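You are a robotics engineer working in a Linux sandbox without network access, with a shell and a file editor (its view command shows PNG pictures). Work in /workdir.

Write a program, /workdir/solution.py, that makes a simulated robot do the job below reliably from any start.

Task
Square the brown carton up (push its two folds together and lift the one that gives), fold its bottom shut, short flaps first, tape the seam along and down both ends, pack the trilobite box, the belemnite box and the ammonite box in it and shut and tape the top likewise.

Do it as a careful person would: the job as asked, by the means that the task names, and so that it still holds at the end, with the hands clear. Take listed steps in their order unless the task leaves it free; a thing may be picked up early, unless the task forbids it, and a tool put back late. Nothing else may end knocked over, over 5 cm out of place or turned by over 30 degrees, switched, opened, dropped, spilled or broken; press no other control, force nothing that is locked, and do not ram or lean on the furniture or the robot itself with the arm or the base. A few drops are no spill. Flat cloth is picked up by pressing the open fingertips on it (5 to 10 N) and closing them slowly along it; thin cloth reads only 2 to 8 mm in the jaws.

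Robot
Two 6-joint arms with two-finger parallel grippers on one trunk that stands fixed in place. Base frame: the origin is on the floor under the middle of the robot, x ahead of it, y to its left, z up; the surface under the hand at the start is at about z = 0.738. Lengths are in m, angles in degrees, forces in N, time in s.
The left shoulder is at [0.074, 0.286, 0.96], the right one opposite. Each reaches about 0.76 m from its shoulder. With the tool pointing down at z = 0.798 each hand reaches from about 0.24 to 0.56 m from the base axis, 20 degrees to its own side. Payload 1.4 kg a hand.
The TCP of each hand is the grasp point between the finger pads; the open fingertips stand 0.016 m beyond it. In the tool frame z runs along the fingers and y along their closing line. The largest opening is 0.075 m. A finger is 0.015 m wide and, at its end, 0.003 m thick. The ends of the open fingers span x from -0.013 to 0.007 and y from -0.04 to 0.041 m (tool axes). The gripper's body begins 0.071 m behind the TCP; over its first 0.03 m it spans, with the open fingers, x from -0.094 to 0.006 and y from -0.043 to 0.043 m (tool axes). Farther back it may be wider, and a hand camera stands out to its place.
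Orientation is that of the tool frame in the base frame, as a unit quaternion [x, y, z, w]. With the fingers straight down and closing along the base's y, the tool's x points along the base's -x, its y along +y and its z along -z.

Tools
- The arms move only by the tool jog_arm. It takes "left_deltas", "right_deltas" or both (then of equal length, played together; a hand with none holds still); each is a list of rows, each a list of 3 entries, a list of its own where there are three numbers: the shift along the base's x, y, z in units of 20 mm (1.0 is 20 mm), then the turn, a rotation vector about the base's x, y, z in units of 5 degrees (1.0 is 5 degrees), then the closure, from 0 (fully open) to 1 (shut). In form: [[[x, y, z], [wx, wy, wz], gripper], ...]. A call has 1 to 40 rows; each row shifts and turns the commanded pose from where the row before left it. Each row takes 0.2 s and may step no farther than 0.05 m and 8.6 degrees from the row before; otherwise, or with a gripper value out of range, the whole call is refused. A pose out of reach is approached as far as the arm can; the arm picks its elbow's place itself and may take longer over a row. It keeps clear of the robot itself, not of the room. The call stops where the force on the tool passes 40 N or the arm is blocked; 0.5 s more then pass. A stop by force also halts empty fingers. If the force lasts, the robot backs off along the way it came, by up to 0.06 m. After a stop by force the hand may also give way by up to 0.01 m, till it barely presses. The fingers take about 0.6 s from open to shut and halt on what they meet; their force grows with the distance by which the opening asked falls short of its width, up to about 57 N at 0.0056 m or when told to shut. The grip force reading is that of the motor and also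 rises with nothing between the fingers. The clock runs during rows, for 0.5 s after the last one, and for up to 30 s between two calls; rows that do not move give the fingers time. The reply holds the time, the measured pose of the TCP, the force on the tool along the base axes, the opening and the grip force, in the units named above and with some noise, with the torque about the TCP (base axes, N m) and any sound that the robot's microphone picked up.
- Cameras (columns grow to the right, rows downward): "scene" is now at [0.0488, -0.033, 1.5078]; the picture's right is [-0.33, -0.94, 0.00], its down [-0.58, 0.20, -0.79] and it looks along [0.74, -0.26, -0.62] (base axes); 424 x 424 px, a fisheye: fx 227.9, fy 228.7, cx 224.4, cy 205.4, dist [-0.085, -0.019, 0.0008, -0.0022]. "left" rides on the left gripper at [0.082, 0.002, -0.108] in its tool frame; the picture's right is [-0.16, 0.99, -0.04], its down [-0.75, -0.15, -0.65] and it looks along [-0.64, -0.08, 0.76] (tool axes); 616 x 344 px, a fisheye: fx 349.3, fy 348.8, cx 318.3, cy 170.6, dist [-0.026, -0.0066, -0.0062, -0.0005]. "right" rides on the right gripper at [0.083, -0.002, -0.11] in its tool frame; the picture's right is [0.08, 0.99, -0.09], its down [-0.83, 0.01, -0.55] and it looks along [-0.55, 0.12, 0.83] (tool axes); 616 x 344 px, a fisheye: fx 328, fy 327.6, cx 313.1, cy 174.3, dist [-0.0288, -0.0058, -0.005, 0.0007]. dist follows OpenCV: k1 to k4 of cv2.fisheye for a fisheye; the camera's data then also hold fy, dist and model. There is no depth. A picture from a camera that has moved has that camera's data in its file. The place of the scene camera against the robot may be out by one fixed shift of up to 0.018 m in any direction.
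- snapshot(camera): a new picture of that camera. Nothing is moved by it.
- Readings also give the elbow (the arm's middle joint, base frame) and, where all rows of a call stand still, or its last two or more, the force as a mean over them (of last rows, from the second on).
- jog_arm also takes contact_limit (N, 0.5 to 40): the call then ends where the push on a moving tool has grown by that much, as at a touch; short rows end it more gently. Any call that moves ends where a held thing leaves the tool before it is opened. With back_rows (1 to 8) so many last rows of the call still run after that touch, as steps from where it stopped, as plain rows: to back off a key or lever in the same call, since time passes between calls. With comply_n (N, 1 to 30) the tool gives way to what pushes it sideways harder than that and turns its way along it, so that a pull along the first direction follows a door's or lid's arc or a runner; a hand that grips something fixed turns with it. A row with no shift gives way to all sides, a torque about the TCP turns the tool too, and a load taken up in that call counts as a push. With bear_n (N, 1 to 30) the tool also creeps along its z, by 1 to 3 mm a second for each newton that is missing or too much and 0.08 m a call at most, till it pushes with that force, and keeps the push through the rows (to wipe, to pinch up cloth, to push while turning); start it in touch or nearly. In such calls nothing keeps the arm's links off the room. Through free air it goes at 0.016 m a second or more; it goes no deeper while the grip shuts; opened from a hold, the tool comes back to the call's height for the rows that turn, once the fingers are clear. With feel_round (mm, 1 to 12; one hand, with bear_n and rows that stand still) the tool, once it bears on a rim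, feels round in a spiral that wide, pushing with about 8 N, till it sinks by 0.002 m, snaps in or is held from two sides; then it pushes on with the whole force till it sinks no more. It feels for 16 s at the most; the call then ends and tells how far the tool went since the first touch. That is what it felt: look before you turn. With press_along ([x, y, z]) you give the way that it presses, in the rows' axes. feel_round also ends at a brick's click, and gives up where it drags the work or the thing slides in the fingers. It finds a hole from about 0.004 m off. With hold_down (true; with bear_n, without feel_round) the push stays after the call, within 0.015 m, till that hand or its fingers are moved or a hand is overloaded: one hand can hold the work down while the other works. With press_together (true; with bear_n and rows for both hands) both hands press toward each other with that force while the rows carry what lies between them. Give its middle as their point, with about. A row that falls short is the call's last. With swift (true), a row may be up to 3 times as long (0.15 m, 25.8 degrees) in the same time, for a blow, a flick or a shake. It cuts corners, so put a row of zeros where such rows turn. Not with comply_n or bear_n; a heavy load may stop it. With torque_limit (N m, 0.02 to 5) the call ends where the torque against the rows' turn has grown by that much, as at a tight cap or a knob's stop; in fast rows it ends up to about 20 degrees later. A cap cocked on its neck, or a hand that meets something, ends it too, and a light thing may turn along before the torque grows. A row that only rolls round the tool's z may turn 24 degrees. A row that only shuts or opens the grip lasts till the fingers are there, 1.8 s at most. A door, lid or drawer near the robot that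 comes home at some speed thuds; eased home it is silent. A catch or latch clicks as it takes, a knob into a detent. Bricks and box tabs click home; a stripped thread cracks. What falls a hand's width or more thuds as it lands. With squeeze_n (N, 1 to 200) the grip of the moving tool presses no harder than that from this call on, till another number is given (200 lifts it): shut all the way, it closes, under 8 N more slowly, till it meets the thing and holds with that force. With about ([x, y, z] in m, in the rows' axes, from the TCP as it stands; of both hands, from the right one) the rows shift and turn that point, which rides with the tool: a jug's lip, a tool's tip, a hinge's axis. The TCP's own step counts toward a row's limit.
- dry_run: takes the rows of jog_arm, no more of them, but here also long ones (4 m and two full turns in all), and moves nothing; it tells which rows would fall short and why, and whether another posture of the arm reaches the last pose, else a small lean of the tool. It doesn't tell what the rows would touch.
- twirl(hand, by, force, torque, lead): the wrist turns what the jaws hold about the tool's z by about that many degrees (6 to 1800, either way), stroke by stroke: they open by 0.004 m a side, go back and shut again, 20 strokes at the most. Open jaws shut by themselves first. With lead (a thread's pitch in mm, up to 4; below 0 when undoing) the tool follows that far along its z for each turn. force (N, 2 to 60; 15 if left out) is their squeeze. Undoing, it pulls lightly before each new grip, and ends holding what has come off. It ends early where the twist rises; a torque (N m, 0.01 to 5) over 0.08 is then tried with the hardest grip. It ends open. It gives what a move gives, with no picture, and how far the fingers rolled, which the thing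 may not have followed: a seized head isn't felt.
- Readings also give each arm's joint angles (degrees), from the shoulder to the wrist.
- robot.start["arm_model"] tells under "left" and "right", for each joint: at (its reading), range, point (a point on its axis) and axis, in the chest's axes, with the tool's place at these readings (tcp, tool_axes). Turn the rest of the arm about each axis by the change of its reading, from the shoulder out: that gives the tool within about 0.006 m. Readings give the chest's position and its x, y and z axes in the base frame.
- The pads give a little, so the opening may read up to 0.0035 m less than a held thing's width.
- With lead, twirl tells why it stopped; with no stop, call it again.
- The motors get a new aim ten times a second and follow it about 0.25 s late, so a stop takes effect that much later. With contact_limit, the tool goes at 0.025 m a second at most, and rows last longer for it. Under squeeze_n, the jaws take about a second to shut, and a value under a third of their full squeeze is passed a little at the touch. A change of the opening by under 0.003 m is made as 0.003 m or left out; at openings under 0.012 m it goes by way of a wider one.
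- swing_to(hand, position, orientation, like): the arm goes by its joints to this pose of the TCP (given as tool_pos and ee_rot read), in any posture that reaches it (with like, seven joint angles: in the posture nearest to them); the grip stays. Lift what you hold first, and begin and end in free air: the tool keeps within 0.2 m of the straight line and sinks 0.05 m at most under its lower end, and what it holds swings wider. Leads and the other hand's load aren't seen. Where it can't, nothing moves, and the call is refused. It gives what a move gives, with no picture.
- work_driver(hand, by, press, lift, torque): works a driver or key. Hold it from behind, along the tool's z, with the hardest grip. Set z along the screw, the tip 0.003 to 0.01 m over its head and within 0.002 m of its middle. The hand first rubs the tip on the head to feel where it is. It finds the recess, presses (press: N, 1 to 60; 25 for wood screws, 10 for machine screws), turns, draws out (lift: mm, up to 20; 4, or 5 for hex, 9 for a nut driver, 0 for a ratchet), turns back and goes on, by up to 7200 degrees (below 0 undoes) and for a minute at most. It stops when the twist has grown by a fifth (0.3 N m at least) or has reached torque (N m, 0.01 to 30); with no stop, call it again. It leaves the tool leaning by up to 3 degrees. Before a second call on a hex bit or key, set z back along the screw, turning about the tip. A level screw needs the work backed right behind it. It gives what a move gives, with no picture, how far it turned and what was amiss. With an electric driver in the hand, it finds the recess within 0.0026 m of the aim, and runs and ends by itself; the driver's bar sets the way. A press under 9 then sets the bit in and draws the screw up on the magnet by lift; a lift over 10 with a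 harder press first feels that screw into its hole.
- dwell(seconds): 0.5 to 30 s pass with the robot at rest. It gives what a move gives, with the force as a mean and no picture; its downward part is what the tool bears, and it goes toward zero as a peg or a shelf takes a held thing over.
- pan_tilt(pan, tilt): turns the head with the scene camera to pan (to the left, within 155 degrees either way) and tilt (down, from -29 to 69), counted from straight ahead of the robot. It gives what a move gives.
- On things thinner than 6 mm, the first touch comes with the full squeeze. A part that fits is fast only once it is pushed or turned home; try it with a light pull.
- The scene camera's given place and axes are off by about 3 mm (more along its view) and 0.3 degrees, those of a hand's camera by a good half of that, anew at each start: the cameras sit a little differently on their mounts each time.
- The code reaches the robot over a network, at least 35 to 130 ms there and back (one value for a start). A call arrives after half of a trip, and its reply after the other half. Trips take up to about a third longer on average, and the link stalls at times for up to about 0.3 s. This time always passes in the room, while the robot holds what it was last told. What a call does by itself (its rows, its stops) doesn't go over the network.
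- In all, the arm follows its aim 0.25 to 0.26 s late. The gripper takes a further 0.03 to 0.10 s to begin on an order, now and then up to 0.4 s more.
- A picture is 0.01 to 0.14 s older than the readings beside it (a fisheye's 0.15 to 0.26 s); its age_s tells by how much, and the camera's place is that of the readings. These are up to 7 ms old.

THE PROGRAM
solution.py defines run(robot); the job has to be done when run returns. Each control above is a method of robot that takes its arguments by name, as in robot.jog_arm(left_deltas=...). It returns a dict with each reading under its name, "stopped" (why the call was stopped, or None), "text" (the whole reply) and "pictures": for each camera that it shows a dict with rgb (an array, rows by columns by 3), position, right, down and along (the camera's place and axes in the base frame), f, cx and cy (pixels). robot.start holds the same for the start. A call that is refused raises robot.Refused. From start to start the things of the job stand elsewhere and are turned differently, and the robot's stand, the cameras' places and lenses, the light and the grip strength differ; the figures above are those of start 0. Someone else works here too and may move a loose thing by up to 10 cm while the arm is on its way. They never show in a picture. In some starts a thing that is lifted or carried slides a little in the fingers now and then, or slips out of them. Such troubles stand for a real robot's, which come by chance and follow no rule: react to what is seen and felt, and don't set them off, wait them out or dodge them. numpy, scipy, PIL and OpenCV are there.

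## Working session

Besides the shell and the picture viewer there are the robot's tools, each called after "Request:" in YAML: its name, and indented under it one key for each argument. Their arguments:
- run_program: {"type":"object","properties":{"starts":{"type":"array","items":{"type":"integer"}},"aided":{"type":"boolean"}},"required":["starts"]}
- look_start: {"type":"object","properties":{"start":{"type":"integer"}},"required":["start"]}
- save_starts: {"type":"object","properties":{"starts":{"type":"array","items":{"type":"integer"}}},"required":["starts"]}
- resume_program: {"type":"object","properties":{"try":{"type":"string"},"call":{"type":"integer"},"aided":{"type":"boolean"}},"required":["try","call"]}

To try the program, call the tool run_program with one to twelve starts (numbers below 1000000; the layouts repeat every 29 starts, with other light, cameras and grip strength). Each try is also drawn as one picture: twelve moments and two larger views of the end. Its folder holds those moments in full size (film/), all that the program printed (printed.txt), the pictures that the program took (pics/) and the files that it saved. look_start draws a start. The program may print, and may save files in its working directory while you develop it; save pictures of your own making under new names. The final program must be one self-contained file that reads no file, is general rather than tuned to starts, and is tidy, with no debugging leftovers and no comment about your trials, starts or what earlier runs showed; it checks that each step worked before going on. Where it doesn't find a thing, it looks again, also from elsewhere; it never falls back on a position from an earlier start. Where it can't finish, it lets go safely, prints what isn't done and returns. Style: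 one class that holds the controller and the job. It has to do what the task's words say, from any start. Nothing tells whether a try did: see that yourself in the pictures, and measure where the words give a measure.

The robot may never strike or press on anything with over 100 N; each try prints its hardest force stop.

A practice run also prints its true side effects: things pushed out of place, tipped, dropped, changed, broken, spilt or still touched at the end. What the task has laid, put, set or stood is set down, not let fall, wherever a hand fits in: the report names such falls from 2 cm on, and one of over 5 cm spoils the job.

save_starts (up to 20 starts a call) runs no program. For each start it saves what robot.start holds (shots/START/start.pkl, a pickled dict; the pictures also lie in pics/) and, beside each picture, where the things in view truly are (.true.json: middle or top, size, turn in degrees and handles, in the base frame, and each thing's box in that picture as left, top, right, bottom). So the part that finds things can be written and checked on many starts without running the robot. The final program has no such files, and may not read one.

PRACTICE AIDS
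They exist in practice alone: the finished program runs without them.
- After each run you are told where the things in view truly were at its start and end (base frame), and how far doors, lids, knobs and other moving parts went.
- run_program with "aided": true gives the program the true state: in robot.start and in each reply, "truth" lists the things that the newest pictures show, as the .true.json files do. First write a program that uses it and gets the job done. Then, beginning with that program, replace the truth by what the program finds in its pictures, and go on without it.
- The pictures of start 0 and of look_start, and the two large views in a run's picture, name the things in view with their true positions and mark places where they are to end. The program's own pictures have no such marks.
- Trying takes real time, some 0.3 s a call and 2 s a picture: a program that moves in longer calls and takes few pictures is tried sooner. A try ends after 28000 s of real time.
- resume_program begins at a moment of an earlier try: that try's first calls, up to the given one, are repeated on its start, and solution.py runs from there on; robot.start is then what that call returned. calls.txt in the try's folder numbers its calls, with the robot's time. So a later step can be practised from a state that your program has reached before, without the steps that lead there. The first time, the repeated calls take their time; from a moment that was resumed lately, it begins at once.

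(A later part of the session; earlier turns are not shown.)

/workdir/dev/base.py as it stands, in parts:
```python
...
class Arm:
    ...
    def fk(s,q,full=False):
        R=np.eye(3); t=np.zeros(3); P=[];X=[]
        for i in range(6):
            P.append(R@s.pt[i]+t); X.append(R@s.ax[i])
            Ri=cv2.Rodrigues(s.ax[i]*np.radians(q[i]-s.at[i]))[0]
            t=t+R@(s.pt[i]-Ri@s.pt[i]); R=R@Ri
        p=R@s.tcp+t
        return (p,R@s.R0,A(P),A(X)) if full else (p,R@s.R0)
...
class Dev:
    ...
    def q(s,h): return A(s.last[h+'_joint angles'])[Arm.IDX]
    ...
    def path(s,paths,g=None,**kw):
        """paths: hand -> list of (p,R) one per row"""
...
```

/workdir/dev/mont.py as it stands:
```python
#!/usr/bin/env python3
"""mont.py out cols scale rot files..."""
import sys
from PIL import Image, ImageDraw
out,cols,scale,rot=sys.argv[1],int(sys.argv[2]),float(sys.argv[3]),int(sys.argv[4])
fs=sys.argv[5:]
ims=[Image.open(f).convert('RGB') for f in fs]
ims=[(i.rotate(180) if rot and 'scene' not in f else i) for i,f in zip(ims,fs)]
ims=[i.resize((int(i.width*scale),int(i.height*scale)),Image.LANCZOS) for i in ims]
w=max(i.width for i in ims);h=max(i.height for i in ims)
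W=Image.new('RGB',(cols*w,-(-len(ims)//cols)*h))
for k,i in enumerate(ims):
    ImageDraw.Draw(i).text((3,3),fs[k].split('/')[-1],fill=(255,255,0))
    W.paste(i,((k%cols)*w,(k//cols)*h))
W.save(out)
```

```bash
cd /workdir && sed -n '/^def resume/,$p' runs/011_start27/solution.py | tail -n +4; cat runs/011_start27/log.txt | cut -c1-260; sed -n '/^def resume/,$p' runs/012_start4/solution.py | tail -n +4
```

```text
def run(robot):
    d=Dev(robot)
    d.head(-15,60); d.see()
    T=0.7305
    for tl,tr in [(45,45),(45,15),(58,58),(35,30)]:
        C=d.truth['brown carton']; Rc=E('z',C['yaw']+90); s=Rc.apply([0,-1,0])
        L=A(C['centre'])-0.1*s; L[2]=T
        RL=lambda t:Rc*E('x',-t)*E('y',-15)*DOWN
        RR=lambda t:Rc*E('x',t)*E('y',-15)*DOWN
        def both(kl,zl,kr,zr,v=0.01): return d.go2({'left':tip(L+kl*s+zl*Z,RL(tl)),'right':tip(L+(0.34-kr)*s+zr*Z,RR(tr))},v=v,g={'left':1,'right':1})
        both(-0.02,0.06,-0.02,0.06,0.03)
        both(-0.02,-0.002,-0.02,-0.002)
        both(0.02,-0.002,0.02,-0.002); d.see('touch'); d.snap('left'); d.snap('right')
        if tl==45 and tr==45: d.mark('touch')
        both(0.04,-0.004,0.035,0.0); d.see('squeeze')
        both(0.04,-0.004,0.04,0.04); d.see('lift')
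        both(0.05,-0.004,0.06,0.08); d.see('lift2')
        if d.truth['brown carton left wall']['now']>10: break
        both(0.02,-0.002,0.02,0.0)
        both(-0.02,0.0,-0.02,0.0); d.see()
    d.mark('x')
    d.done()
  # 2  [0.38, -0.174, 0.732] -71.0 0 bw=178 lw=2
3 t5.5 l p[0.332,-0.053,0.806] e[1,-0,5] r[0,-0,-1] F[1,-1,1] w0.0 q[46,28,133,-28,86,72] | r p[0.453,-0.418,0.811] e[-9,14,10] r[-4,-0,-1] F[-7,4,0] w0.0 q[-28,68,46,87,52,-48] {'right hand out of reach, approached as far as the arm can': 'row 16 (row 16: joi
4 t7.1 l p[0.332,-0.052,0.762] e[1,1,23] r[0,0,-0] F[1,-0,1] w0.0 q[46,38,134,-38,87,72] | r p[0.454,-0.42,0.78] e[-7,12,41] r[-2,0,-0] F[-6,4,1] w0.0 q[-28,75,41,87,50,-49] {'right hand out of reach, approached as far as the arm can': 'row 5 (row 5: joint 4 a
5 t8.7 l p[0.346,-0.093,0.748] e[2,-3,9] r[-2,-1,-0] F[-0,3,4] w0.0 q[48,46,124,-39,88,74] | r p[0.452,-0.404,0.771] e[4,-10,32] r[1,-1,-2] F[4,-7,13] w0.0 q[-28,73,50,82,47,-48] 
  # 6 touch [0.388, -0.192, 0.732] -71.0 0 bw=178 lw=2
MARK touch 9
10 t11.4 l p[0.35,-0.099,0.747] e[-0,11,10] r[-1,-0,0] F[-9,22,20] w0.0 q[48,46,121,-35,88,75] | r p[0.454,-0.404,0.77] e[11,-24,29] r[0,-3,-2] F[3,-10,13] w0.0 q[-28,69,56,76,46,-48] 
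  # 11 squeeze [0.391, -0.196, 0.732] -71.0 0 bw=178 lw=2
12 t13.1 l p[0.355,-0.111,0.748] e[4,-1,11] r[-2,-1,0] F[-2,5,6] w0.0 q[49,48,119,-35,89,75] | r p[0.444,-0.38,0.771] e[2,-5,-10] r[0,-1,0] F[2,-2,0] w0.0 q[-25,67,61,74,47,-47] 
  # 13 lift [0.395, -0.209, 0.732] -72.0 0 bw=178 lw=2
14 t14.8 l p[0.358,-0.12,0.748] e[5,-1,11] r[-2,-1,1] F[-2,6,6] w0.0 q[50,48,117,-34,90,76] | r p[0.434,-0.364,0.804] e[-2,-8,-17] r[0,0,0] F[5,-3,-1] w0.0 q[-24,59,68,75,47,-45] 
  # 15 lift2 [0.398, -0.219, 0.732] -73.0 0 bw=178 lw=2
16 t17.4 l p[0.351,-0.105,0.747] e[7,-14,8] r[-3,-2,1] F[2,-4,-1] w0.0 q[49,48,122,-41,90,76] | r p[0.448,-0.385,0.768] e[-1,9,28] r[3,2,-1] F[-6,7,9] w0.0 q[-26,73,51,82,46,-47] 
17 t18.8 l p[0.339,-0.075,0.746] e[8,-22,5] r[-3,-2,1] F[1,-3,-2] w0.0 q[47,45,130,-45,88,75] | r p[0.468,-0.415,0.762] e[6,17,21] r[2,-2,-2] F[-8,7,8] w0.0 q[-28,82,34,89,46,-49] {'right hand out of reach, approached as far as the arm can': 'row 4 (row 4: joi
  # 18  [0.398, -0.219, 0.732] -73.0 0 bw=178 lw=2
19 t20.5 l p[0.347,-0.082,0.784] e[-6,14,-17] r[3,1,1] F[-0,-0,-3] w0.0 q[47,36,123,-23,88,72] | r p[0.452,-0.473,0.771] e[-17,-0,-34] r[2,3,1] F[4,-4,-0] w0.0 q[-28,56,70,57,69,-44] 
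20 t22.5 l p[0.346,-0.082,0.746] e[-7,15,7] r[2,2,-0] F[-5,8,11] w0.0 q[47,44,122,-31,86,72] | r p[0.461,-0.473,0.747] e[-8,1,5] r[1,1,0] F[-1,4,10] w0.0 q[-28,58,71,51,68,-43] 
21 t23.6 l p[0.354,-0.089,0.747] e[-11,45,9] r[1,1,-0] F[2,-3,-1] w0.0 q[47,45,120,-31,86,72] | r p[0.464,-0.469,0.748] e[7,-34,6] r[1,-0,0] F[-4,3,2] w0.0 q[-27,57,74,48,68,-42] {'stopped': 'stopped in row 3 (left hand): the force on the tool passed its limit
  # 22 touch [0.399, -0.22, 0.732] -73.0 0 bw=178 lw=2
25 t26.1 l p[0.374,-0.138,0.748] e[3,15,12] r[1,1,-0] F[-6,16,15] w0.0 q[49,51,106,-23,87,73] | r p[0.471,-0.467,0.747] e[18,-46,2] r[-7,-5,-0] F[4,-10,3] w0.0 q[-25,52,84,36,73,-40] {'stops so far': '1, the hardest at 40 N'}
  # 26 squeeze [0.411, -0.236, 0.732] -73.0 0 bw=178 lw=2 rw=2
27 t27.8 l p[0.374,-0.139,0.749] e[4,15,12] r[1,1,-0] F[-7,14,12] w0.0 q[49,51,106,-23,88,73] | r p[0.475,-0.465,0.777] e[25,-49,-8] r[-8,-6,-0] F[4,-9,-1] w0.0 q[-24,47,85,38,74,-39] {'stops so far': '1, the hardest at 40 N'}
  # 28 lift [0.413, -0.236, 0.741] -72.0 5 bw=178 lw=2 rw=2
29 t29.8 l p[0.376,-0.14,0.749] e[2,24,13] r[2,2,-0] F[-1,5,4] w0.0 q[49,51,104,-20,87,73] | r p[0.482,-0.459,0.826] e[37,-62,1] r[-11,-9,-0] F[-0,-0,-1] w0.0 q[-23,40,86,39,75,-38] {'stopped': 'stopped in row 5 (left hand): the force on the tool passed its li
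  # 30 lift2 [0.415, -0.235, 0.755] -71.0 13 bw=178 lw=2 rw=2
31 t32.3 l p[0.374,-0.137,0.749] e[9,-2,10] r[-1,-1,0] F[1,2,4] w0.0 q[49,51,109,-28,88,74] | r p[0.473,-0.468,0.748] e[16,-33,4] r[-8,-4,-1] F[-2,-3,2] w0.0 q[-24,52,83,36,75,-39] {'stops so far': '2, the hardest at 40 N'}
32 t33.9 l p[0.359,-0.11,0.747] e[6,-14,6] r[-2,-1,1] F[2,-3,-1] w0.0 q[48,48,118,-36,87,73] | r p[0.469,-0.471,0.747] e[1,2,3] r[-1,-0,-0] F[-6,3,1] w0.0 q[-27,58,72,48,69,-41] {'stops so far': '2, the hardest at 40 N'}
  # 33  [0.409, -0.223, 0.732] -73.0 0 bw=178 lw=2 rw=2
34 t35.4 l p[0.354,-0.095,0.757] e[-9,3,-41] r[8,3,0] F[2,-2,-4] w0.0 q[46,46,123,-40,84,74] | r p[0.476,-0.478,0.767] e[-6,8,-31] r[-25,-8,-0] F[-2,1,1] w0.0 q[-31,81,27,86,58,-48] {'right hand out of reach, approached as far as the arm can': 'row 4 (row 4: j
35 t36.2 l p[0.361,-0.102,0.769] e[-2,-3,32] r[5,0,0] F[0,-1,1] w0.0 q[46,46,124,-44,84,74] | r p[0.475,-0.477,0.768] e[-7,9,32] r[-25,-8,0] F[-0,2,1] w0.0 q[-31,81,27,86,58,-48] {'right hand out of reach, approached as far as the arm can': 'row 1 (row 1: join
36 t37.0 l p[0.36,-0.102,0.758] e[-15,35,22] r[4,1,-0] F[-2,2,2] w0.0 q[46,48,123,-46,83,74] | r p[0.472,-0.474,0.767] e[2,-26,31] r[-24,-7,0] F[1,0,1] w0.0 q[-31,81,28,87,57,-48] {'right hand out of reach, approached as far as the arm can': 'row 1 (row 1: joi
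  # 37 touch [0.409, -0.223, 0.732] -73.0 0 bw=178 lw=2 rw=2
40 t38.2 l p[0.366,-0.11,0.759] e[-15,46,25] r[3,0,0] F[-0,1,3] w0.0 q[46,50,121,-47,83,75] | r p[0.472,-0.472,0.767] e[7,-39,28] r[-23,-7,0] F[-2,2,0] w0.0 q[-31,81,27,87,56,-48] {'right hand out of reach, approached as far as the arm can': 'row 1 (row 1: joi
  # 41 squeeze [0.409, -0.223, 0.732] -73.0 0 bw=178 lw=2 rw=2
42 t39.0 l p[0.369,-0.115,0.754] e[-12,41,20] r[2,0,0] F[-1,2,3] w0.0 q[46,51,120,-48,83,75] | r p[0.47,-0.47,0.765] e[6,-41,-13] r[-22,-7,-0] F[2,-1,-0] w0.0 q[-31,81,28,88,56,-48] {'right hand out of reach, approached as far as the arm can': 'row 1 (row 1: j
  # 43 lift [0.409, -0.223, 0.732] -73.0 0 bw=178 lw=2 rw=2
44 t40.4 l p[0.375,-0.129,0.755] e[-9,36,20] r[1,-0,0] F[-1,3,3] w0.0 q[47,53,116,-48,83,76] | r p[0.46,-0.456,0.758] e[1,-47,-60] r[-18,-4,-0] F[-2,2,-1] w0.0 q[-31,81,32,88,54,-48] {'right hand out of reach, approached as far as the arm can': 'row 2 (row 2: 
  # 45 lift2 [0.409, -0.223, 0.732] -73.0 0 bw=178 lw=2 rw=2
46 t41.3 l p[0.377,-0.132,0.753] e[2,4,16] r[0,-0,0] F[-1,3,4] w0.0 q[47,54,115,-49,83,76] | r p[0.46,-0.456,0.759] e[-10,-9,21] r[-18,-5,-0] F[0,0,-0] w0.0 q[-31,81,31,88,53,-49] {'right hand out of reach, approached as far as the arm can': 'row 1 (row 1: joi
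47 t42.1 l p[0.377,-0.132,0.753] e[13,-34,14] r[-0,-1,0] F[1,-1,3] w0.0 q[47,55,116,-50,83,76] | r p[0.46,-0.456,0.759] e[-22,30,20] r[-18,-5,-0] F[5,-3,-1] w0.0 q[-31,81,31,88,53,-49] {'right hand out of reach, approached as far as the arm can': 'row 1 (row 1
  # 48  [0.41, -0.224, 0.732] -73.0 0 bw=178 lw=2 rw=2
49 t43.5 l p[0.367,-0.11,0.778] e[1,-7,-25] r[-7,-1,1] F[0,-0,-0] w0.0 q[48,42,113,-19,87,73] | r p[0.471,-0.466,0.783] e[-10,16,-20] r[5,0,-0] F[-1,1,-1] w0.0 q[-31,78,30,88,55,-48] {'right hand out of reach, approached as far as the arm can': 'row 3 (row 3: 
50 t45.1 l p[0.363,-0.102,0.748] e[-3,1,8] r[1,0,0] F[-2,3,3] w0.0 q[48,46,109,-11,91,70] | r p[0.485,-0.484,0.763] e[4,-2,22] r[-0,-2,-0] F[-6,4,2] w0.0 q[-31,81,27,83,58,-47] {'stops so far': '2, the hardest at 40 N'}
51 t46.7 l p[0.373,-0.126,0.749] e[-5,16,9] r[4,1,-1] F[-4,10,8] w0.0 q[50,50,98,-1,92,70] | r p[0.473,-0.458,0.746] e[4,-15,5] r[-2,-2,-0] F[5,-6,-0] w0.0 q[-29,68,55,64,59,-44] {'stops so far': '2, the hardest at 40 N'}
  # 52 touch [0.409, -0.222, 0.733] -73.0 0 bw=178 lw=2 rw=2
55 t48.3 l p[0.374,-0.128,0.749] e[-10,33,11] r[7,4,-0] F[-8,17,15] w0.0 q[50,51,92,7,92,70] | r p[0.474,-0.457,0.746] e[8,-28,2] r[-5,-3,-0] F[5,-8,-0] w0.0 q[-28,65,61,59,61,-43] {'stops so far': '2, the hardest at 40 N'}
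  # 56 squeeze [0.41, -0.222, 0.732] -73.0 0 bw=178 lw=2 rw=2
57 t50.0 l p[0.373,-0.128,0.749] e[-10,33,11] r[7,4,-0] F[-7,16,16] w0.0 q[50,51,92,7,93,70] | r p[0.479,-0.453,0.779] e[15,-29,-5] r[-5,-5,0] F[4,-7,-2] w0.0 q[-27,60,62,61,61,-43] {'stops so far': '2, the hardest at 40 N'}
  # 58 lift [0.411, -0.221, 0.742] -72.0 5 bw=178 lw=2 rw=2
59 t51.7 l p[0.374,-0.129,0.749] e[-12,41,11] r[9,5,-0] F[-9,18,18] w0.0 q[50,52,88,12,93,70] | r p[0.482,-0.444,0.822] e[24,-38,-1] r[-7,-7,-0] F[7,-8,-0] w0.0 q[-26,53,65,62,61,-41] {'stops so far': '2, the hardest at 40 N'}
  # 60 lift2 [0.412, -0.219, 0.755] -71.0 13 bw=178 lw=2 rw=2
61 t54.2 l p[0.373,-0.127,0.749] e[-5,15,9] r[5,2,-0] F[-1,7,14] w0.0 q[50,50,95,2,93,70] | r p[0.478,-0.458,0.753] e[8,-14,9] r[-5,-2,-0] F[-5,3,-0] w0.0 q[-28,66,57,63,62,-43] {'stops so far': '2, the hardest at 40 N'}
62 t55.8 l p[0.369,-0.113,0.749] e[3,-10,7] r[-0,-1,0] F[2,-4,-0] w0.0 q[49,47,107,-12,92,70] | r p[0.492,-0.487,0.757] e[10,-5,14] r[-3,-2,-0] F[-6,4,1] w0.0 q[-30,80,28,80,60,-46] {'stops so far': '2, the hardest at 40 N'}
  # 63  [0.412, -0.222, 0.732] -72.0 0 bw=178 lw=2 rw=2
MARK x 64
def run(robot):
    d=Dev(robot)
    d.head(-15,60); d.see()
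    T=0.7305
    C=d.truth['brown carton']; Rc=E('z',C['yaw']+90); s=Rc.apply([0,-1,0]); f=Rc.apply([1,0,0])
    L=A(C['centre'])-0.1*s; L[2]=T
    RL=E('z',-45)*E('y',-35)*DOWN; RR=Rc*E('y',-32)*E('z',90)*DOWN
    pl=L+0.07*s+0.0*f; pr=L+0.225*s-0.119*f
    d.go2({'left':tip(pl+0.06*Z,RL),'right':tip(pr-0.025*f+0.06*Z,RR)},g={'left':1,'right':1})
    d.go2({'left':tip(pl-0.006*Z,RL),'right':tip(pr-0.025*f-0.002*Z,RR)},v=0.01); d.see(); d.snap('right')
    d.mark('a')
    for k,z in [(0.012,0.002),(0.014,0.02),(0.022,0.04)]:
        d.go('right',*tip(pr+k*f+z*Z,RR),v=0.004); d.see(); d.snap('right')
    d.mark('b')
    d.done()
```

```bash
cd /workdir && python3 -c "
import sys; sys.path.insert(0,'dev')
from base import *
np.set_printoptions(precision=4,suppress=True,linewidth=150)
for st in (5,17):
  S=pickle.load(open(f'shots/{st}/start.pkl','rb')); m=S['arm_model']
  for h in ('left','right'):
    a=Arm(m[h],S['chest position']); 
    if st==5 and h=='left': print(m[h])
    p,R,P,X=a.fk([0,0,90,0,90,0],True); print(st,h,S['chest position'],a.at,p,R.ravel()); print(np.hstack([P,X]))
import glob
print(sorted(set(tuple(t['size']) for f in glob.glob('shots/*/pics/*scene.true.json') for v in json.load(open(f)).values() if isinstance(v,list) for t in v if t['name']=='brown carton')))
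"; python3 dev/ident.py | grep -E "fk err|base|lag|grav"
```

```text
{'at': [-19.87, 7.2, 0.0, 103.21, 70.44, 90.65, -19.11], 'range': [[-148.0, 173.0], [-88.0, 118.0], [0.0, 0.0], [2.0, 175.0], [-88.0, 88.0], [2.0, 178.0], [-118.0, 118.0]], 'point': [[0.06, 0.3, -0.0409], [0.0788, 0.3068, 0.0], [0.0788, 0.3068, 0.0], [0.1099, 0.318, 0.2619], [0.3456, 0.4032, 0.2327], [0.3817, 0.4162, 0.1581], [0.3439, 0.403, 0.1234]], 'axis': [[0.0, 0.0, -1.0], [-0.3399, 0.9405, 0.0], [0.0, 0.0, 0.0], [-0.3399, 0.9405, 0.0], [-0.3399, 0.9405, 0.0], [0.9404, 0.3398, -0.015], [0.0179, -0.0055, 0.9998]], 'slides': [False, False, False, False, False, False, False], 'tcp': [0.2976, 0.4032, -0.0068], 'tool_axes': [[-0.9998, -0.0133, 0.0178], [-0.0132, 0.9999, 0.0057], [-0.0179, 0.0055, -0.9998]]}
5 left [0.0001, 0.0001, 0.96] [-19.87   7.2  103.21  70.44  90.65 -19.11] [0.5655 0.3001 1.24  ] [-0.0001  0.0001  1.     -0.0001  1.     -0.0001 -1.     -0.0001 -0.0001]
[[ 0.0601  0.3001  0.9191  0.      0.     -1.    ]
 [ 0.0801  0.3001  0.96   -0.      1.      0.    ]
 [ 0.0801  0.3001  1.224  -0.      1.      0.    ]
 [ 0.3251  0.3001  1.284  -0.      1.      0.    ]
 [ 0.3992  0.3     1.3235  0.0002 -0.0001  1.    ]
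 [ 0.4345  0.3001  1.284  -1.      0.0001  0.0001]]
5 right [0.0001, 0.0001, 0.96] [ 2.8   5.36 97.37 77.4  89.49  2.44] [ 0.5654 -0.2999  1.24  ] [-0.0001  0.      1.     -0.0001  1.     -0.     -1.     -0.0001 -0.0001]
[[ 0.0601 -0.2999  0.9191  0.      0.      1.    ]
 [ 0.0801 -0.2999  0.96    0.      1.      0.    ]
 [ 0.0801 -0.2999  1.224   0.      1.     -0.    ]
 [ 0.3251 -0.2999  1.284   0.      1.     -0.    ]
 [ 0.3991 -0.2999  1.3235 -0.0001  0.     -1.    ]
 [ 0.4344 -0.2999  1.284   1.     -0.     -0.0001]]
17 left [-0.0001, -0.0, 0.96] [-24.82   6.33 103.51  70.44  90.51 -24.16] [0.5653 0.3    1.2398] [-0.0001  0.      1.     -0.0001  1.     -0.     -1.     -0.0001 -0.0001]
[[ 0.0599  0.3     0.9191  0.      0.     -1.    ]
 [ 0.0799  0.3     0.96    0.      1.      0.    ]
 [ 0.0799  0.3     1.224   0.      1.     -0.    ]
 [ 0.325   0.3     1.2839  0.      1.     -0.    ]
 [ 0.3989  0.3     1.3234  0.0001 -0.      1.    ]
 [ 0.4342  0.3     1.2839 -1.      0.      0.0001]]
17 right [-0.0001, -0.0, 0.96] [16.38 13.9  93.93 72.14 89.43 16.03] [ 0.5652 -0.3     1.2401] [ 0.0001 -0.0001  1.      0.      1.      0.0001 -1.      0.      0.0001]
[[ 0.0599 -0.3     0.9191  0.      0.      1.    ]
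 [ 0.0799 -0.2999  0.96    0.      1.      0.    ]
 [ 0.0799 -0.3     1.224   0.      1.      0.    ]
 [ 0.3249 -0.3     1.284   0.      1.      0.    ]
 [ 0.3989 -0.3     1.3236  0.0002 -0.     -1.    ]
 [ 0.4342 -0.3     1.284   1.      0.0001  0.0001]]
[(0.2, 0.091, 0.004)]
5 left fk err mm [0.11 0.06 0.02] [0.21 0.25 0.3 ] creep [0.04 0.04 0.06 0.24 0.26 0.38]
  lag [-0.15 -1.19 -0.76 -0.66 -0.87 -0.62] const [ 0.    0.11  0.87 -0.44  0.01  0.1 ] 
  grav [ 0.    0.03 -0.06  0.99  1.94  9.76] res [0.22 0.34 0.47 0.41 0.23 0.17]
   +base [0.82 1.21 1.14] [-6.96  0.96 10.53  0.35 -0.77 -0.95  5.32 -0.08  0.04  0.19 -0.02  1.07 21.66  1.77 -5.4 ]
5 right fk err mm [0.14 0.08 0.07] [0.26 0.25 0.28] creep [0.03 0.03 0.06 0.28 0.26 0.4 ]
  lag [-0.11 -1.36 -0.88 -0.91 -0.86 -0.66] const [ 0.01 -0.98  0.55 -0.16 -0.02 -0.07] 
  grav [ 0.    0.16 -0.07  0.83  1.79 14.97] res [0.21 0.38 0.47 0.47 0.25 0.2 ]
   +base [0.84 1.1  0.98] [ 2.29  0.56  9.81 -0.06 -0.97 -0.31  0.89 -0.14  0.09  0.13  0.42  0.81  5.47  0.22 -0.02]
6 left fk err mm [0.01 0.02 0.18] [0.19 0.23 0.31] creep [0.03 0.03 0.05 0.22 0.25 0.37]
  lag [-0.07 -1.16 -0.71 -0.66 -0.84 -0.6 ] const [ 0.07  0.01  1.8  -0.38 -0.03  0.14] 
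  grav [ 0.    0.04 -0.27  1.12  2.12  6.81] res [0.16 0.27 0.34 0.34 0.25 0.2 ]
   +base [0.69 1.02 0.81] [ 3.16 -1.88  7.72 -0.36 -0.78 -0.19  0.04 -1.15  0.06  0.09  0.46  0.76  2.02  2.49 -0.82]
6 right fk err mm [0.03 0.08 0.17] [0.24 0.25 0.31] creep [0.03 0.03 0.05 0.25 0.25 0.37]
  lag [-0.15 -1.17 -0.89 -0.77 -0.78 -0.57] const [ 0.02 -0.55 -0.38 -0.12 -0.07 -0.06] 
  grav [ 0.    0.08  0.15  0.82  1.75 15.61] res [0.19 0.34 0.36 0.45 0.27 0.21]
   +base [1.63 2.5  3.32] [ 13.49  -0.68  18.01   0.24   1.15  -4.09  -2.52   1.42   0.03   0.61  -0.15   0.94 -15.65   1.6    8.38]
17 left fk err mm [-0.16  0.06 -0.07] [0.22 0.25 0.28] creep [0.03 0.04 0.05 0.25 0.29 0.38]
  lag [-0.1  -1.16 -0.77 -0.63 -0.72 -0.61] const [ 0.11  0.19  0.11 -0.19 -0.01  0.05] 
  grav [ 0.    0.    0.04  0.72  1.64 13.04] res [0.22 0.28 0.31 0.29 0.26 0.24]
   +base [0.77 1.1  1.12] [ 21.1    0.42   1.05   0.75  -0.61   0.15  -3.87   1.37   0.09   0.01   0.55   0.38 -13.93  -2.06   3.39]
17 right fk err mm [-0.05 -0.09 -0.  ] [0.21 0.24 0.28] creep [0.02 0.04 0.06 0.29 0.24 0.4 ]
  lag [-0.26 -1.25 -0.72 -0.92 -0.79 -0.59] const [ 0.01 -0.71  0.2  -0.17  0.05 -0.07] 
  grav [ 0.    0.1   0.04  0.74  1.67 12.22] res [0.16 0.25 0.44 0.39 0.24 0.17]
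   +base [1.03 1.28 1.33] [-0.55 -0.41 27.4  -0.01 -1.   -0.88  3.01  0.96  0.11  0.2   0.46  1.17 12.94  5.02 -0.71]
```

```bash
cd /workdir && cat > dev/kin.py <<'EOF'
import numpy as np
from scipy.spatial.transform import Rotation as Rot
A=np.array
SIDE={'left':-1.0,'right':1.0}
LO=A([-148,-88,2,-88,2,-118.]); HI=A([173,118,175,88,178,118.])
UPPER,FORE,BEND,WRIST=0.264,np.hypot(0.245,0.06),np.arctan2(0.06,0.245),0.074
HAND=A([0.044,0,0.1663])
def rot(axis,deg):
    t=np.radians(deg); c,s=np.cos(t),np.sin(t); i='xyz'.index(axis); j,k=(i+1)%3,(i+2)%3
    M=np.zeros(np.shape(t)+(3,3)); M[...,i,i]=1; M[...,j,j]=c; M[...,k,k]=c; M[...,j,k]=-s; M[...,k,j]=s
    return M
def ik(h,p,R):
    sg=SIDE[h]; W=p-R@HAND-[0.06,-0.3*sg,0.96]
    psi=np.degrees(np.arctan2(W[...,1],W[...,0])); M=rot('z',-psi)@R@rot('y',-90)
    phi=np.arctan2(-M[...,2,0],M[...,0,0]); phi=np.where(phi<-1.6,phi+2*np.pi,phi)
    r=np.hypot(W[...,0],W[...,1])-0.02-WRIST*np.cos(phi); z=W[...,2]+WRIST*np.sin(phi); d=np.hypot(r,z)
    c=(d*d-UPPER**2-FORE**2)/(2*UPPER*FORE); e=np.arccos(np.clip(c,-1,1))
    q2=np.arctan2(r,z)-np.arctan2(FORE*np.sin(e),UPPER+FORE*np.cos(e)); q3=e+BEND-np.maximum(c-1,0)*5
    q2,q3,phi=np.degrees([q2,q3,phi])
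    return np.stack([sg*psi,q2,q3,phi-q2-q3+90,90-sg*np.degrees(np.arcsin(np.clip(M[...,1,0],-1,1))),sg*np.degrees(np.arctan2(-M[...,1,2],M[...,1,1]))],-1)
def fk(h,q):
    sg=SIDE[h]; R1=rot('z',sg*q[0]); P=[A([0.06,-0.3*sg,0.96])]
    P.append(P[-1]+R1@[0.02,0,0]); P.append(P[-1]+R1@rot('y',q[1])@[0,0,UPPER]); P.append(P[-1]+R1@rot('y',q[1]+q[2]-90)@[0.245,0,0.06])
    R4=R1@rot('y',q[1]+q[2]+q[3]-90); P+= [P[-1]+R4@[WRIST,0,0]]*2
    R=R4@rot('z',-sg*(q[4]-90))@rot('x',sg*q[5])@rot('y',90)
    X=A([[0,0,sg],R1[:,1],R1[:,1],R1[:,1],-sg*R4[:,2],sg*R[:,2]])
    return P[-1]+R@HAND,R,A(P),X
def margin(q):
    return np.minimum(q-[-120,-30,30,-85,10,-115],[120,110,168,85,170,115]-q).min(-1)
EOF
cat > /tmp/t.py <<'EOF'
import sys; sys.path.insert(0,'/workdir/dev')
import base,pickle
from kin import *
np.set_printoptions(precision=2,suppress=True,linewidth=170)
S=pickle.load(open('/workdir/shots/5/start.pkl','rb'))
for h in SIDE:
    a=base.Arm(S['arm_model'][h]); q=A([20,30,100,-20,50,70.]); p,R=a.fk(q); p2,R2,_,_=fk(h,q); print(np.abs(p-p2).max(),np.abs(R-R2).max(),ik(h,p,R))
DOWN=rot('y',180)
ROLL=A([.141,-.05,0])
def gunpath(H):
    # (travel coord, z, alpha)
    return A([(-.115,H-.05,85),(-.115,H,75),(-.09,H+.012,60),(0,H+.012,40),(.1,H+.012,15),(.115,H,0),(.115,H-.05,0),(.115,H-.05,30)])
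for lean,gu in ((20,-.052),(35,-.06),(50,-.07)):
  print('lean',lean)
  for y in (-.35,-.25,-.15,-.05,.05):
    row=''
    for x in (.3,.35,.4,.45,.5,.55):
        T=np.arange(0,360,10.); m=np.full(len(T),99.)
        for H in (.838,.905):
            for t,z,al in gunpath(H):
                G=rot('z',T+180)@rot('y',al)@rot('x',90)
                pr=A([x,y,z])+rot('z',T)[...,0]*t
                p=pr+G@(A([gu,-.0175,0])-ROLL); R=G@rot('y',-lean)@DOWN
                m=np.minimum(m,margin(ik('right',p,R)))
        g=T[m>0]; row+=f" | {m.max():4.0f}@{T[m.argmax()]:3.0f} "+(f"{g.min():3.0f}-{g.max():3.0f}" if len(g) else ' '*7)
    print(f'{y:5.2f}',row)
EOF
python3 /tmp/t.py
```

```text
0.00014350929853557126 0.00021251296919187757 [ 20.    30.03  99.99 -20.01  49.99  70.01]
6.338317547238681e-05 6.93169576530539e-05 [ 19.99  30.01  99.98 -19.98  49.99  70.  ]
lean 20
-0.35  |  -23@130         |  -25@160         |  -17@150         |  -37@150         |  -37@110         |  -38@110        
-0.25  |  -30@170         |  -18@170         |  -17@170         |  -38@120         |  -37@120         |  -39@120        
-0.15  |  -18@190         |  -17@190         |  -11@180         |  -39@130         |  -40@130         |  -36@140        
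-0.05  |  -18@210         |   -9@200         |  -36@150         |  -36@150         |  -35@150         |  -34@150        
 0.05  |  -37@170         |  -40@160         |  -39@160         |  -37@160         |  -36@160         |  -35@160        
lean 35
-0.35  |  -32@130         |  -28@160         |  -33@160         |  -37@110         |  -28@110         |  -28@110        
-0.25  |  -32@180         |  -21@180         |  -23@170         |  -41@120         |  -29@120         |  -29@120        
-0.15  |  -21@200         |  -22@190         |  -42@180         |  -35@140         |  -30@130         |  -30@140        
-0.05  |  -22@210         |  -24@200         |  -33@150         |  -27@150         |  -27@150         |  -24@150        
 0.05  |  -32@170         |  -31@160         |  -29@160         |  -27@160         |  -25@160         |  -33@150        
lean 50
-0.35  |  -29@120         |  -29@170         |  -29@120         |  -50@100         |  -45@120         |  -32@120        
-0.25  |  -25@150         |  -26@180         |  -29@140         |  -45@120         |  -49@130         |  -34@130        
-0.15  |  -24@200         |  -29@190         |  -41@140         |  -47@170         |  -42@150         |  -32@140        
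-0.05  |  -27@210         |  -48@160         |  -51@170         |  -37@160         |  -37@150         |  -40@140        
 0.05  |  -53@190         |  -40@180         |  -35@170         |  -37@160         |  -40@150         |  -45@140        
```

```bash
cd /workdir && cat > /tmp/t.py <<'EOF'
import sys; sys.path.insert(0,'/workdir/dev')
from kin import *
np.set_printoptions(precision=0,suppress=True,linewidth=170)
DOWN=rot('y',180)
ROLL=A([.141,-.05,0])
def gunpath(H):
    return A([(-.115,H-.05,85),(-.115,H,75),(-.09,H+.012,60),(0,H+.012,40),(.1,H+.012,15),(.115,H,0),(.115,H-.05,0),(.115,H-.05,30)])
for lean,gu in ((-20,-.06),(0,-.04),(20,-.04),(40,-.05)):
  print('lean',lean)
  for y in (-.35,-.25,-.15,-.05,.05):
    row=''
    for x in (.3,.35,.4,.45,.5,.55):
        T=np.arange(0,360,5.); m=np.full(len(T),99.)
        for H in (.838,.905):
            for t,z,al in gunpath(H):
                G=rot('z',T+180)@rot('y',al)@rot('x',90)
                pr=A([x,y,z])+rot('z',T)[...,0]*t
                p=pr+G@(A([gu,-.0175,0])-ROLL); R=G@rot('y',-lean)@DOWN@rot('z',180)
                m=np.minimum(m,margin(ik('right',p,R)))
        g=T[m>0]; row+=f" | {m.max():4.0f}@{T[m.argmax()]:3.0f} "+(f"{g.min():3.0f}-{g.max():3.0f}" if len(g) else ' '*7)
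    print(f'{y:5.2f}',row)
EOF
python3 /tmp/t.py; ls runs/00[3-7]_start1/*.png | head -60
```

```text
lean -20
-0.35  |  -75@ 90         |  -54@ 90         |  -40@ 90         |  -30@ 95         |  -21@ 95         |  -13@ 95        
-0.25  |  -75@115         |  -54@110         |  -40@110         |  -30@105         |  -21@105         |  -13@105        
-0.15  |  -58@130         |  -44@125         |  -34@125         |  -25@120         |  -18@120         |  -10@115        
-0.05  |  -39@145         |  -32@140         |  -25@135         |  -18@130         |  -11@130         |   -4@125        
 0.05  |  -24@155         |  -19@150         |  -14@145         |   -8@140         |   -3@135         |    5@135 125-140
lean 0
-0.35  |  -37@ 95         |  -23@ 90         |   -9@ 75         |    5@ 75  65- 80 |   15@ 70  60- 85 |   19@ 75  65- 90
-0.25  |  -38@120         |  -23@110         |   -9@ 90         |    5@ 90  80- 95 |   16@ 85  70- 95 |   19@ 90  80-100
-0.15  |  -27@135         |  -14@110         |   -0@110         |   10@100  85-110 |   18@100  90-110 |   21@100  95-115
-0.05  |   -8@130         |    3@125 120-125 |   11@115 100-125 |   17@115 100-125 |   20@110 105-125 |   24@115 110-130
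 0.05  |   12@135 120-145 |   17@130 120-140 |   19@125 120-140 |   23@125 120-140 |   25@125 120-140 |   24@130 125-145
lean 20
-0.35  |  -29@105         |  -15@ 80         |   -2@ 85         |    4@ 85  80- 90 |    8@ 85  70- 95 |   15@ 90  75-100
-0.25  |  -31@125         |  -15@100         |   -2@100         |    4@100  95-105 |    9@100  85-105 |   14@100  90-110
-0.15  |  -19@140         |   -6@115         |    1@115 115-120 |    7@115 105-120 |   11@115 100-120 |   15@110 105-120
-0.05  |   -2@140         |    3@135 130-135 |    7@130 120-135 |   11@125 110-135 |   16@125 115-135 |   21@125 115-135
 0.05  |    8@150 135-155 |   11@145 130-150 |   14@140 130-150 |   17@140 130-150 |   22@135 130-150 |   25@135 130-150
lean 40
-0.35  |  -28@125         |  -27@125         |  -22@130         |   -8@105         |   -2@105         |    3@105 100-105
-0.25  |  -28@145         |  -27@140         |  -20@145         |   -8@120         |   -2@120         |    2@115 115-120
-0.15  |  -26@165         |  -24@160         |  -18@145         |   -5@135         |    0@130 130-130 |    6@130 120-130
-0.05  |  -24@180         |   -9@155         |   -4@150         |    1@145 145-145 |    4@140 135-145 |    2@130 125-130
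 0.05  |   -5@170         |   -2@160         |    2@155 155-160 |    5@150 145-150 |  -18@140         |  -83@135        
runs/004_start1/film.png
runs/005_start1/film.png
runs/005_start1/v006_right.png
runs/005_start1/v009_right.png
runs/005_start1/v012_right.png
runs/005_start1/v016_right.png
runs/005_start1/v019_right.png
runs/005_start1/v022_right.png
runs/005_start1/v025_right.png
runs/005_start1/v029_right.png
runs/005_start1/v033_right.png
runs/005_start1/v036_right.png
runs/005_start1/v039_right.png
runs/005_start1/v042_scene.png
runs/006_start1/film.png
runs/006_start1/v005_right.png
runs/006_start1/v007_right.png
runs/006_start1/v009_right.png
runs/006_start1/v010_scene.png
runs/006_start1/v013_scene.png
runs/006_start1/v016_left.png
runs/006_start1/v019_left.png
runs/006_start1/v022_left.png
runs/006_start1/v025_left.png
runs/006_start1/v029_scene.png
runs/006_start1/v030_right.png
runs/006_start1/v033_left.png
runs/006_start1/v036_left.png
runs/006_start1/v039_left.png
runs/007_start1/film.png
runs/007_start1/v003_left_m.png
runs/007_start1/v006_left_side.png
runs/007_start1/v009_left_front_open.png
runs/007_start1/v012_left_front_shut.png
runs/007_start1/v015_left_back_shut.png
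runs/007_start1/v017_scene.png
runs/007_start1/v024_scene.png
runs/007_start1/v028_left_g.png
runs/007_start1/v031_left_g.png
runs/007_start1/v034_left_g.png
runs/007_start1/v037_left_g.png
runs/007_start1/v040_left_g.png
runs/007_start1/v042_scene.png
runs/007_start1/v045_left_g.png
runs/007_start1/v048_left_g.png
```

```bash
cd /workdir
cat > /tmp/t.py <<'EOF'
import sys,json,pickle; sys.path.insert(0,'/workdir/dev')
from kin import *
def truth(st): return {t['name']:t for v in json.load(open(f'/workdir/shots/{st}/pics/000_scene.true.json')).values() if isinstance(v,list) for t in v}
for st in range(29):
    T=truth(st); f=lambda n:(f"{T[n]['centre'][0]:.2f},{T[n]['centre'][1]:5.2f},{T[n]['yaw']:4.0f}" if n in T else '-'*15)
    print(st,'C',f('brown carton'),'B',f('loan board'),'G',f('red tape gun'),'L',f('carton leaflet'),'P',f('polishing cloth'))
m,chest,data=pickle.load(open('/workdir/runs/014_start5/data.pkl','rb')); print(data[0].keys(),data[0]['b'].keys())
EOF
ls shots/3/pics; python3 /tmp/t.py; python3 dev/mont.py /tmp/a.png 3 0.75 1 runs/005_start1/v0{06,12,19,25,33,39}_right.png
```

```text
000_left.json
000_left.png
000_left.true.json
000_right.json
000_right.png
000_right.true.json
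000_scene.json
000_scene.png
000_scene.true.json
0 C 0.43,-0.27, -99 B 0.53,-0.03, 153 G --------------- L --------------- P ---------------
1 C 0.33, 0.00, -88 B 0.42, 0.18,-106 G 0.40,-0.42, -10 L 0.69,-0.11, -87 P ---------------
2 C 0.36,-0.08, -69 B 0.45, 0.15,  81 G 0.38,-0.46,  23 L 0.69,-0.26, -94 P ---------------
3 C --------------- B 0.50, 0.11, -18 G --------------- L --------------- P ---------------
4 C 0.48,-0.18, -72 B 0.55, 0.09, -25 G 0.57,-0.56,  14 L --------------- P ---------------
5 C 0.33,-0.21, -66 B 0.35, 0.02, -97 G 0.29,-0.61,   6 L 0.65,-0.33, -87 P ---------------
6 C 0.32,-0.21, -88 B 0.35,-0.01,-112 G 0.28,-0.61, -14 L 0.64,-0.35,-109 P ---------------
7 C 0.45,-0.20,-116 B 0.38, 0.06,  94 G --------------- L 0.74,-0.34, -95 P ---------------
8 C 0.38,-0.12, -67 B 0.40, 0.11, -87 G 0.40,-0.51,  23 L --------------- P ---------------
9 C 0.38,-0.14, -99 B 0.43, 0.09,  50 G --------------- L --------------- P ---------------
10 C 0.41,-0.19, -77 B 0.55, 0.06, -69 G --------------- L --------------- P ---------------
11 C 0.42,-0.11,-110 B 0.37, 0.12, 104 G 0.49,-0.50,   8 L 0.77,-0.17, -82 P ---------------
12 C 0.50,-0.23,-108 B 0.54,-0.04,  91 G --------------- L --------------- P ---------------
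13 C 0.39,-0.07, -70 B --------------- G --------------- L --------------- P ---------------
14 C --------------- B 0.37, 0.17,-174 G --------------- L --------------- P ---------------
15 C --------------- B 0.50,-0.05,  75 G --------------- L --------------- P ---------------
16 C 0.28,-0.11, -88 B 0.35, 0.08,  97 G 0.38,-0.51,  -8 L 0.61,-0.11, -83 P ---------------
17 C 0.40,-0.17,-100 B 0.38, 0.04,  90 G 0.41,-0.55,  -6 L 0.72,-0.25, -82 P ---------------
18 C 0.45, 0.00,   0 B 0.47, 0.21, -88 G --------------- L --------------- P ---------------
19 C 0.36,-0.19, -85 B 0.32, 0.05, 120 G 0.33,-0.55,  15 L 0.67,-0.29, -82 P ---------------
20 C --------------- B 0.51, 0.15, 108 G --------------- L --------------- P ---------------
21 C 0.41,-0.29, -88 B --------------- G --------------- L --------------- P ---------------
22 C 0.50,-0.27, -67 B 0.59, 0.01,-177 G --------------- L --------------- P ---------------
23 C 0.43,-0.10,-107 B 0.48, 0.19, -29 G --------------- L --------------- P ---------------
24 C 0.38,-0.12, -84 B 0.36, 0.12, 123 G --------------- L 0.71,-0.13, -80 P ---------------
25 C 0.38,-0.15, -74 B 0.36, 0.11,-158 G 0.36,-0.52,  -9 L --------------- P ---------------
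26 C 0.49,-0.17,-105 B 0.45, 0.04,-109 G --------------- L --------------- P ---------------
27 C 0.38,-0.17, -71 B 0.42, 0.19,  23 G --------------- L --------------- P ---------------
28 C 0.38,-0.05, -50 B 0.39, 0.22,-119 G --------------- L --------------- P ---------------
dict_keys(['h', 'cmd', 'a', 'stopped', 'b']) dict_keys(['q', 'pose', 'F', 'T', 'box', 'w'])
```

View /tmp/a.png

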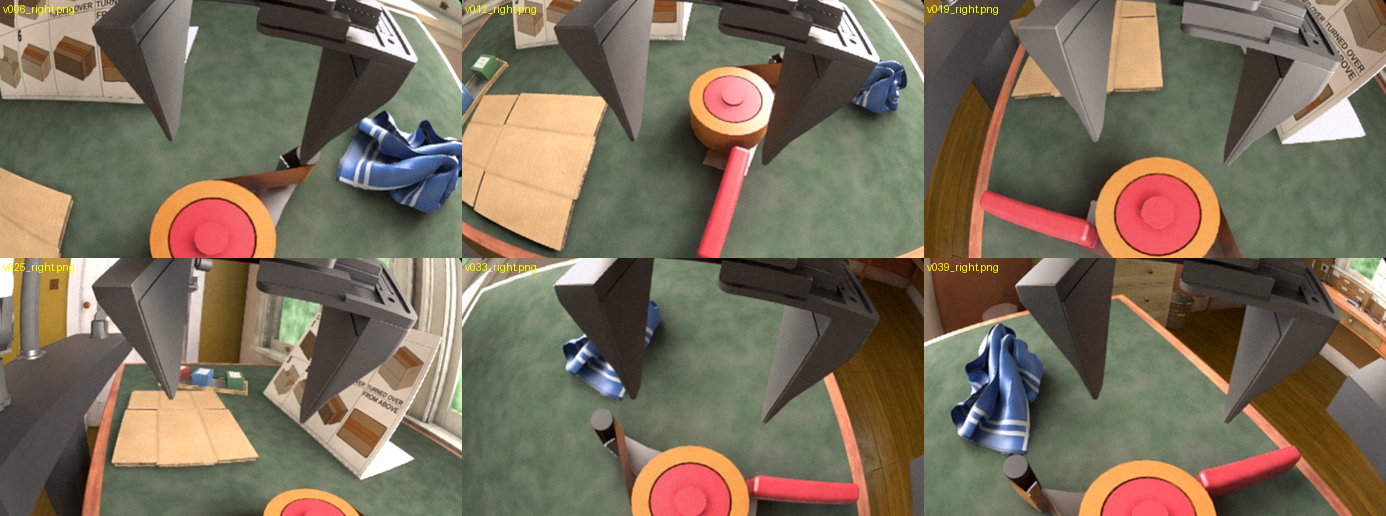

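```bash
cd /workdir && cat > /tmp/t.py <<'EOF'
import sys,json,pickle; sys.path.insert(0,'/workdir/dev')
from kin import *
np.set_printoptions(precision=2,suppress=True,linewidth=170)
def grav(h,q):
    p,R,P,X=fk(h,q)
    ms=[(1,1.3,(P[1]+P[2])/2),(2,1.0,(P[2]+P[3])/2),(3,0.45,P[4]),(4,0.35,P[4]+R[:,2]*.035),(5,0.75,p+R@[-0.04,0,-0.09])]
    return A([sum(X[j]@np.cross(c-P[j],[0,0,-9.81*m]) for k,m,c in ms if k>=j) for j in range(6)])
for st in (5,6,17):
    m,chest,data=pickle.load(open(f'/workdir/runs/014_start{st}/data.pkl','rb'))
    for h in SIDE:
        D=[e for e in data if e['h']==h and not e['stopped']]
        Q=A([e['b']['q'] for e in D]); Qc=A([ik(h,e['cmd'][0],e['cmd'][1].as_matrix()) for e in D]); tau=[];TL=[]
        for q,e in zip(Q,D):
            p,R,P,X=fk(h,q); tau.append(np.cross(X,p-P)@e['b']['F']+X@e['b']['T']); TL.append(np.cross(X,A(e['b']['box']['centre'])-P)@[0,0,-1])
        tau=A(tau); er=Q-Qc; G=A([grav(h,q) for q in Q]); TL=A(TL); o=[];o2=[]
        dq=np.vstack([np.zeros(6),np.diff(Qc,axis=0)])
        for j in range(6):
            M=np.column_stack([er[:,j],np.ones(len(Q)),G[:,j]]); c=np.linalg.lstsq(M,tau[:,j],rcond=1e-4)[0]; o.append([c[0]*57.3,c[1],c[2],(tau[:,j]-M@c).std()])
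            k=np.abs(dq[:,j])>2.5; M=np.column_stack([np.sign(dq[k,j]),TL[k,j]]); c=np.linalg.lstsq(M,er[k,j],rcond=1e-4)[0]; o2.append([*c,(er[k,j]-M@c).std()])
        o=A(o).T;o2=A(o2).T; print(st,h,len(D),'kp',o[0],'res',o[3],'\n   lag',o2[0],'deg per m of lever',o2[1],'res',o2[2])
EOF
python3 /tmp/t.py
```

```text
5 left 70 kp [15.26  5.38 52.5   3.59  3.36  4.64] res [0.49 0.52 0.7  0.69 0.17 0.11] 
   lag [-0.15 -1.17 -0.79 -0.65 -0.88 -0.63] deg per m of lever [0.   0.81 1.72 6.16 7.12 9.07] res [0.22 0.35 0.51 0.37 0.22 0.18]
5 right 70 kp [25.2  10.96 37.93  4.56  2.08  2.29] res [0.54 0.51 0.75 0.7  0.28 0.12] 
   lag [-0.1  -1.26 -0.89 -0.91 -0.85 -0.66] deg per m of lever [0.   1.21 0.61 6.33 6.95 9.89] res [0.21 0.43 0.48 0.42 0.19 0.2 ]
6 left 70 kp [31.68  6.79 58.57 -5.41  3.46  4.4 ] res [0.45 0.52 0.56 0.67 0.17 0.1 ] 
   lag [-0.07 -1.14 -0.74 -0.67 -0.83 -0.6 ] deg per m of lever [0.   0.88 1.06 7.42 7.67 5.15] res [0.16 0.26 0.43 0.35 0.22 0.2 ]
6 right 70 kp [33.56  9.31 53.28 -3.67  6.11  3.26] res [0.47 0.6  0.59 0.71 0.29 0.12] 
   lag [-0.15 -1.12 -0.9  -0.78 -0.78 -0.56] deg per m of lever [0.   0.5  1.61 6.08 6.37 8.07] res [0.19 0.35 0.37 0.44 0.2  0.22]
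17 left 70 kp [50.18  5.76 55.7  -2.18  1.32  5.24] res [0.48 0.49 0.58 0.64 0.18 0.11] 
   lag [-0.1  -1.16 -0.79 -0.65 -0.71 -0.61] deg per m of lever [0.   0.6  1.13 5.37 5.75 6.06] res [0.22 0.28 0.31 0.28 0.23 0.23]
17 right 70 kp [35.77 11.87 56.28 -2.96  1.01  3.69] res [0.43 0.62 0.69 0.7  0.28 0.11] 
   lag [-0.26 -1.17 -0.71 -0.93 -0.77 -0.61] deg per m of lever [0.   0.61 1.13 5.01 5.79 8.2 ] res [0.16 0.28 0.45 0.38 0.23 0.18]
```

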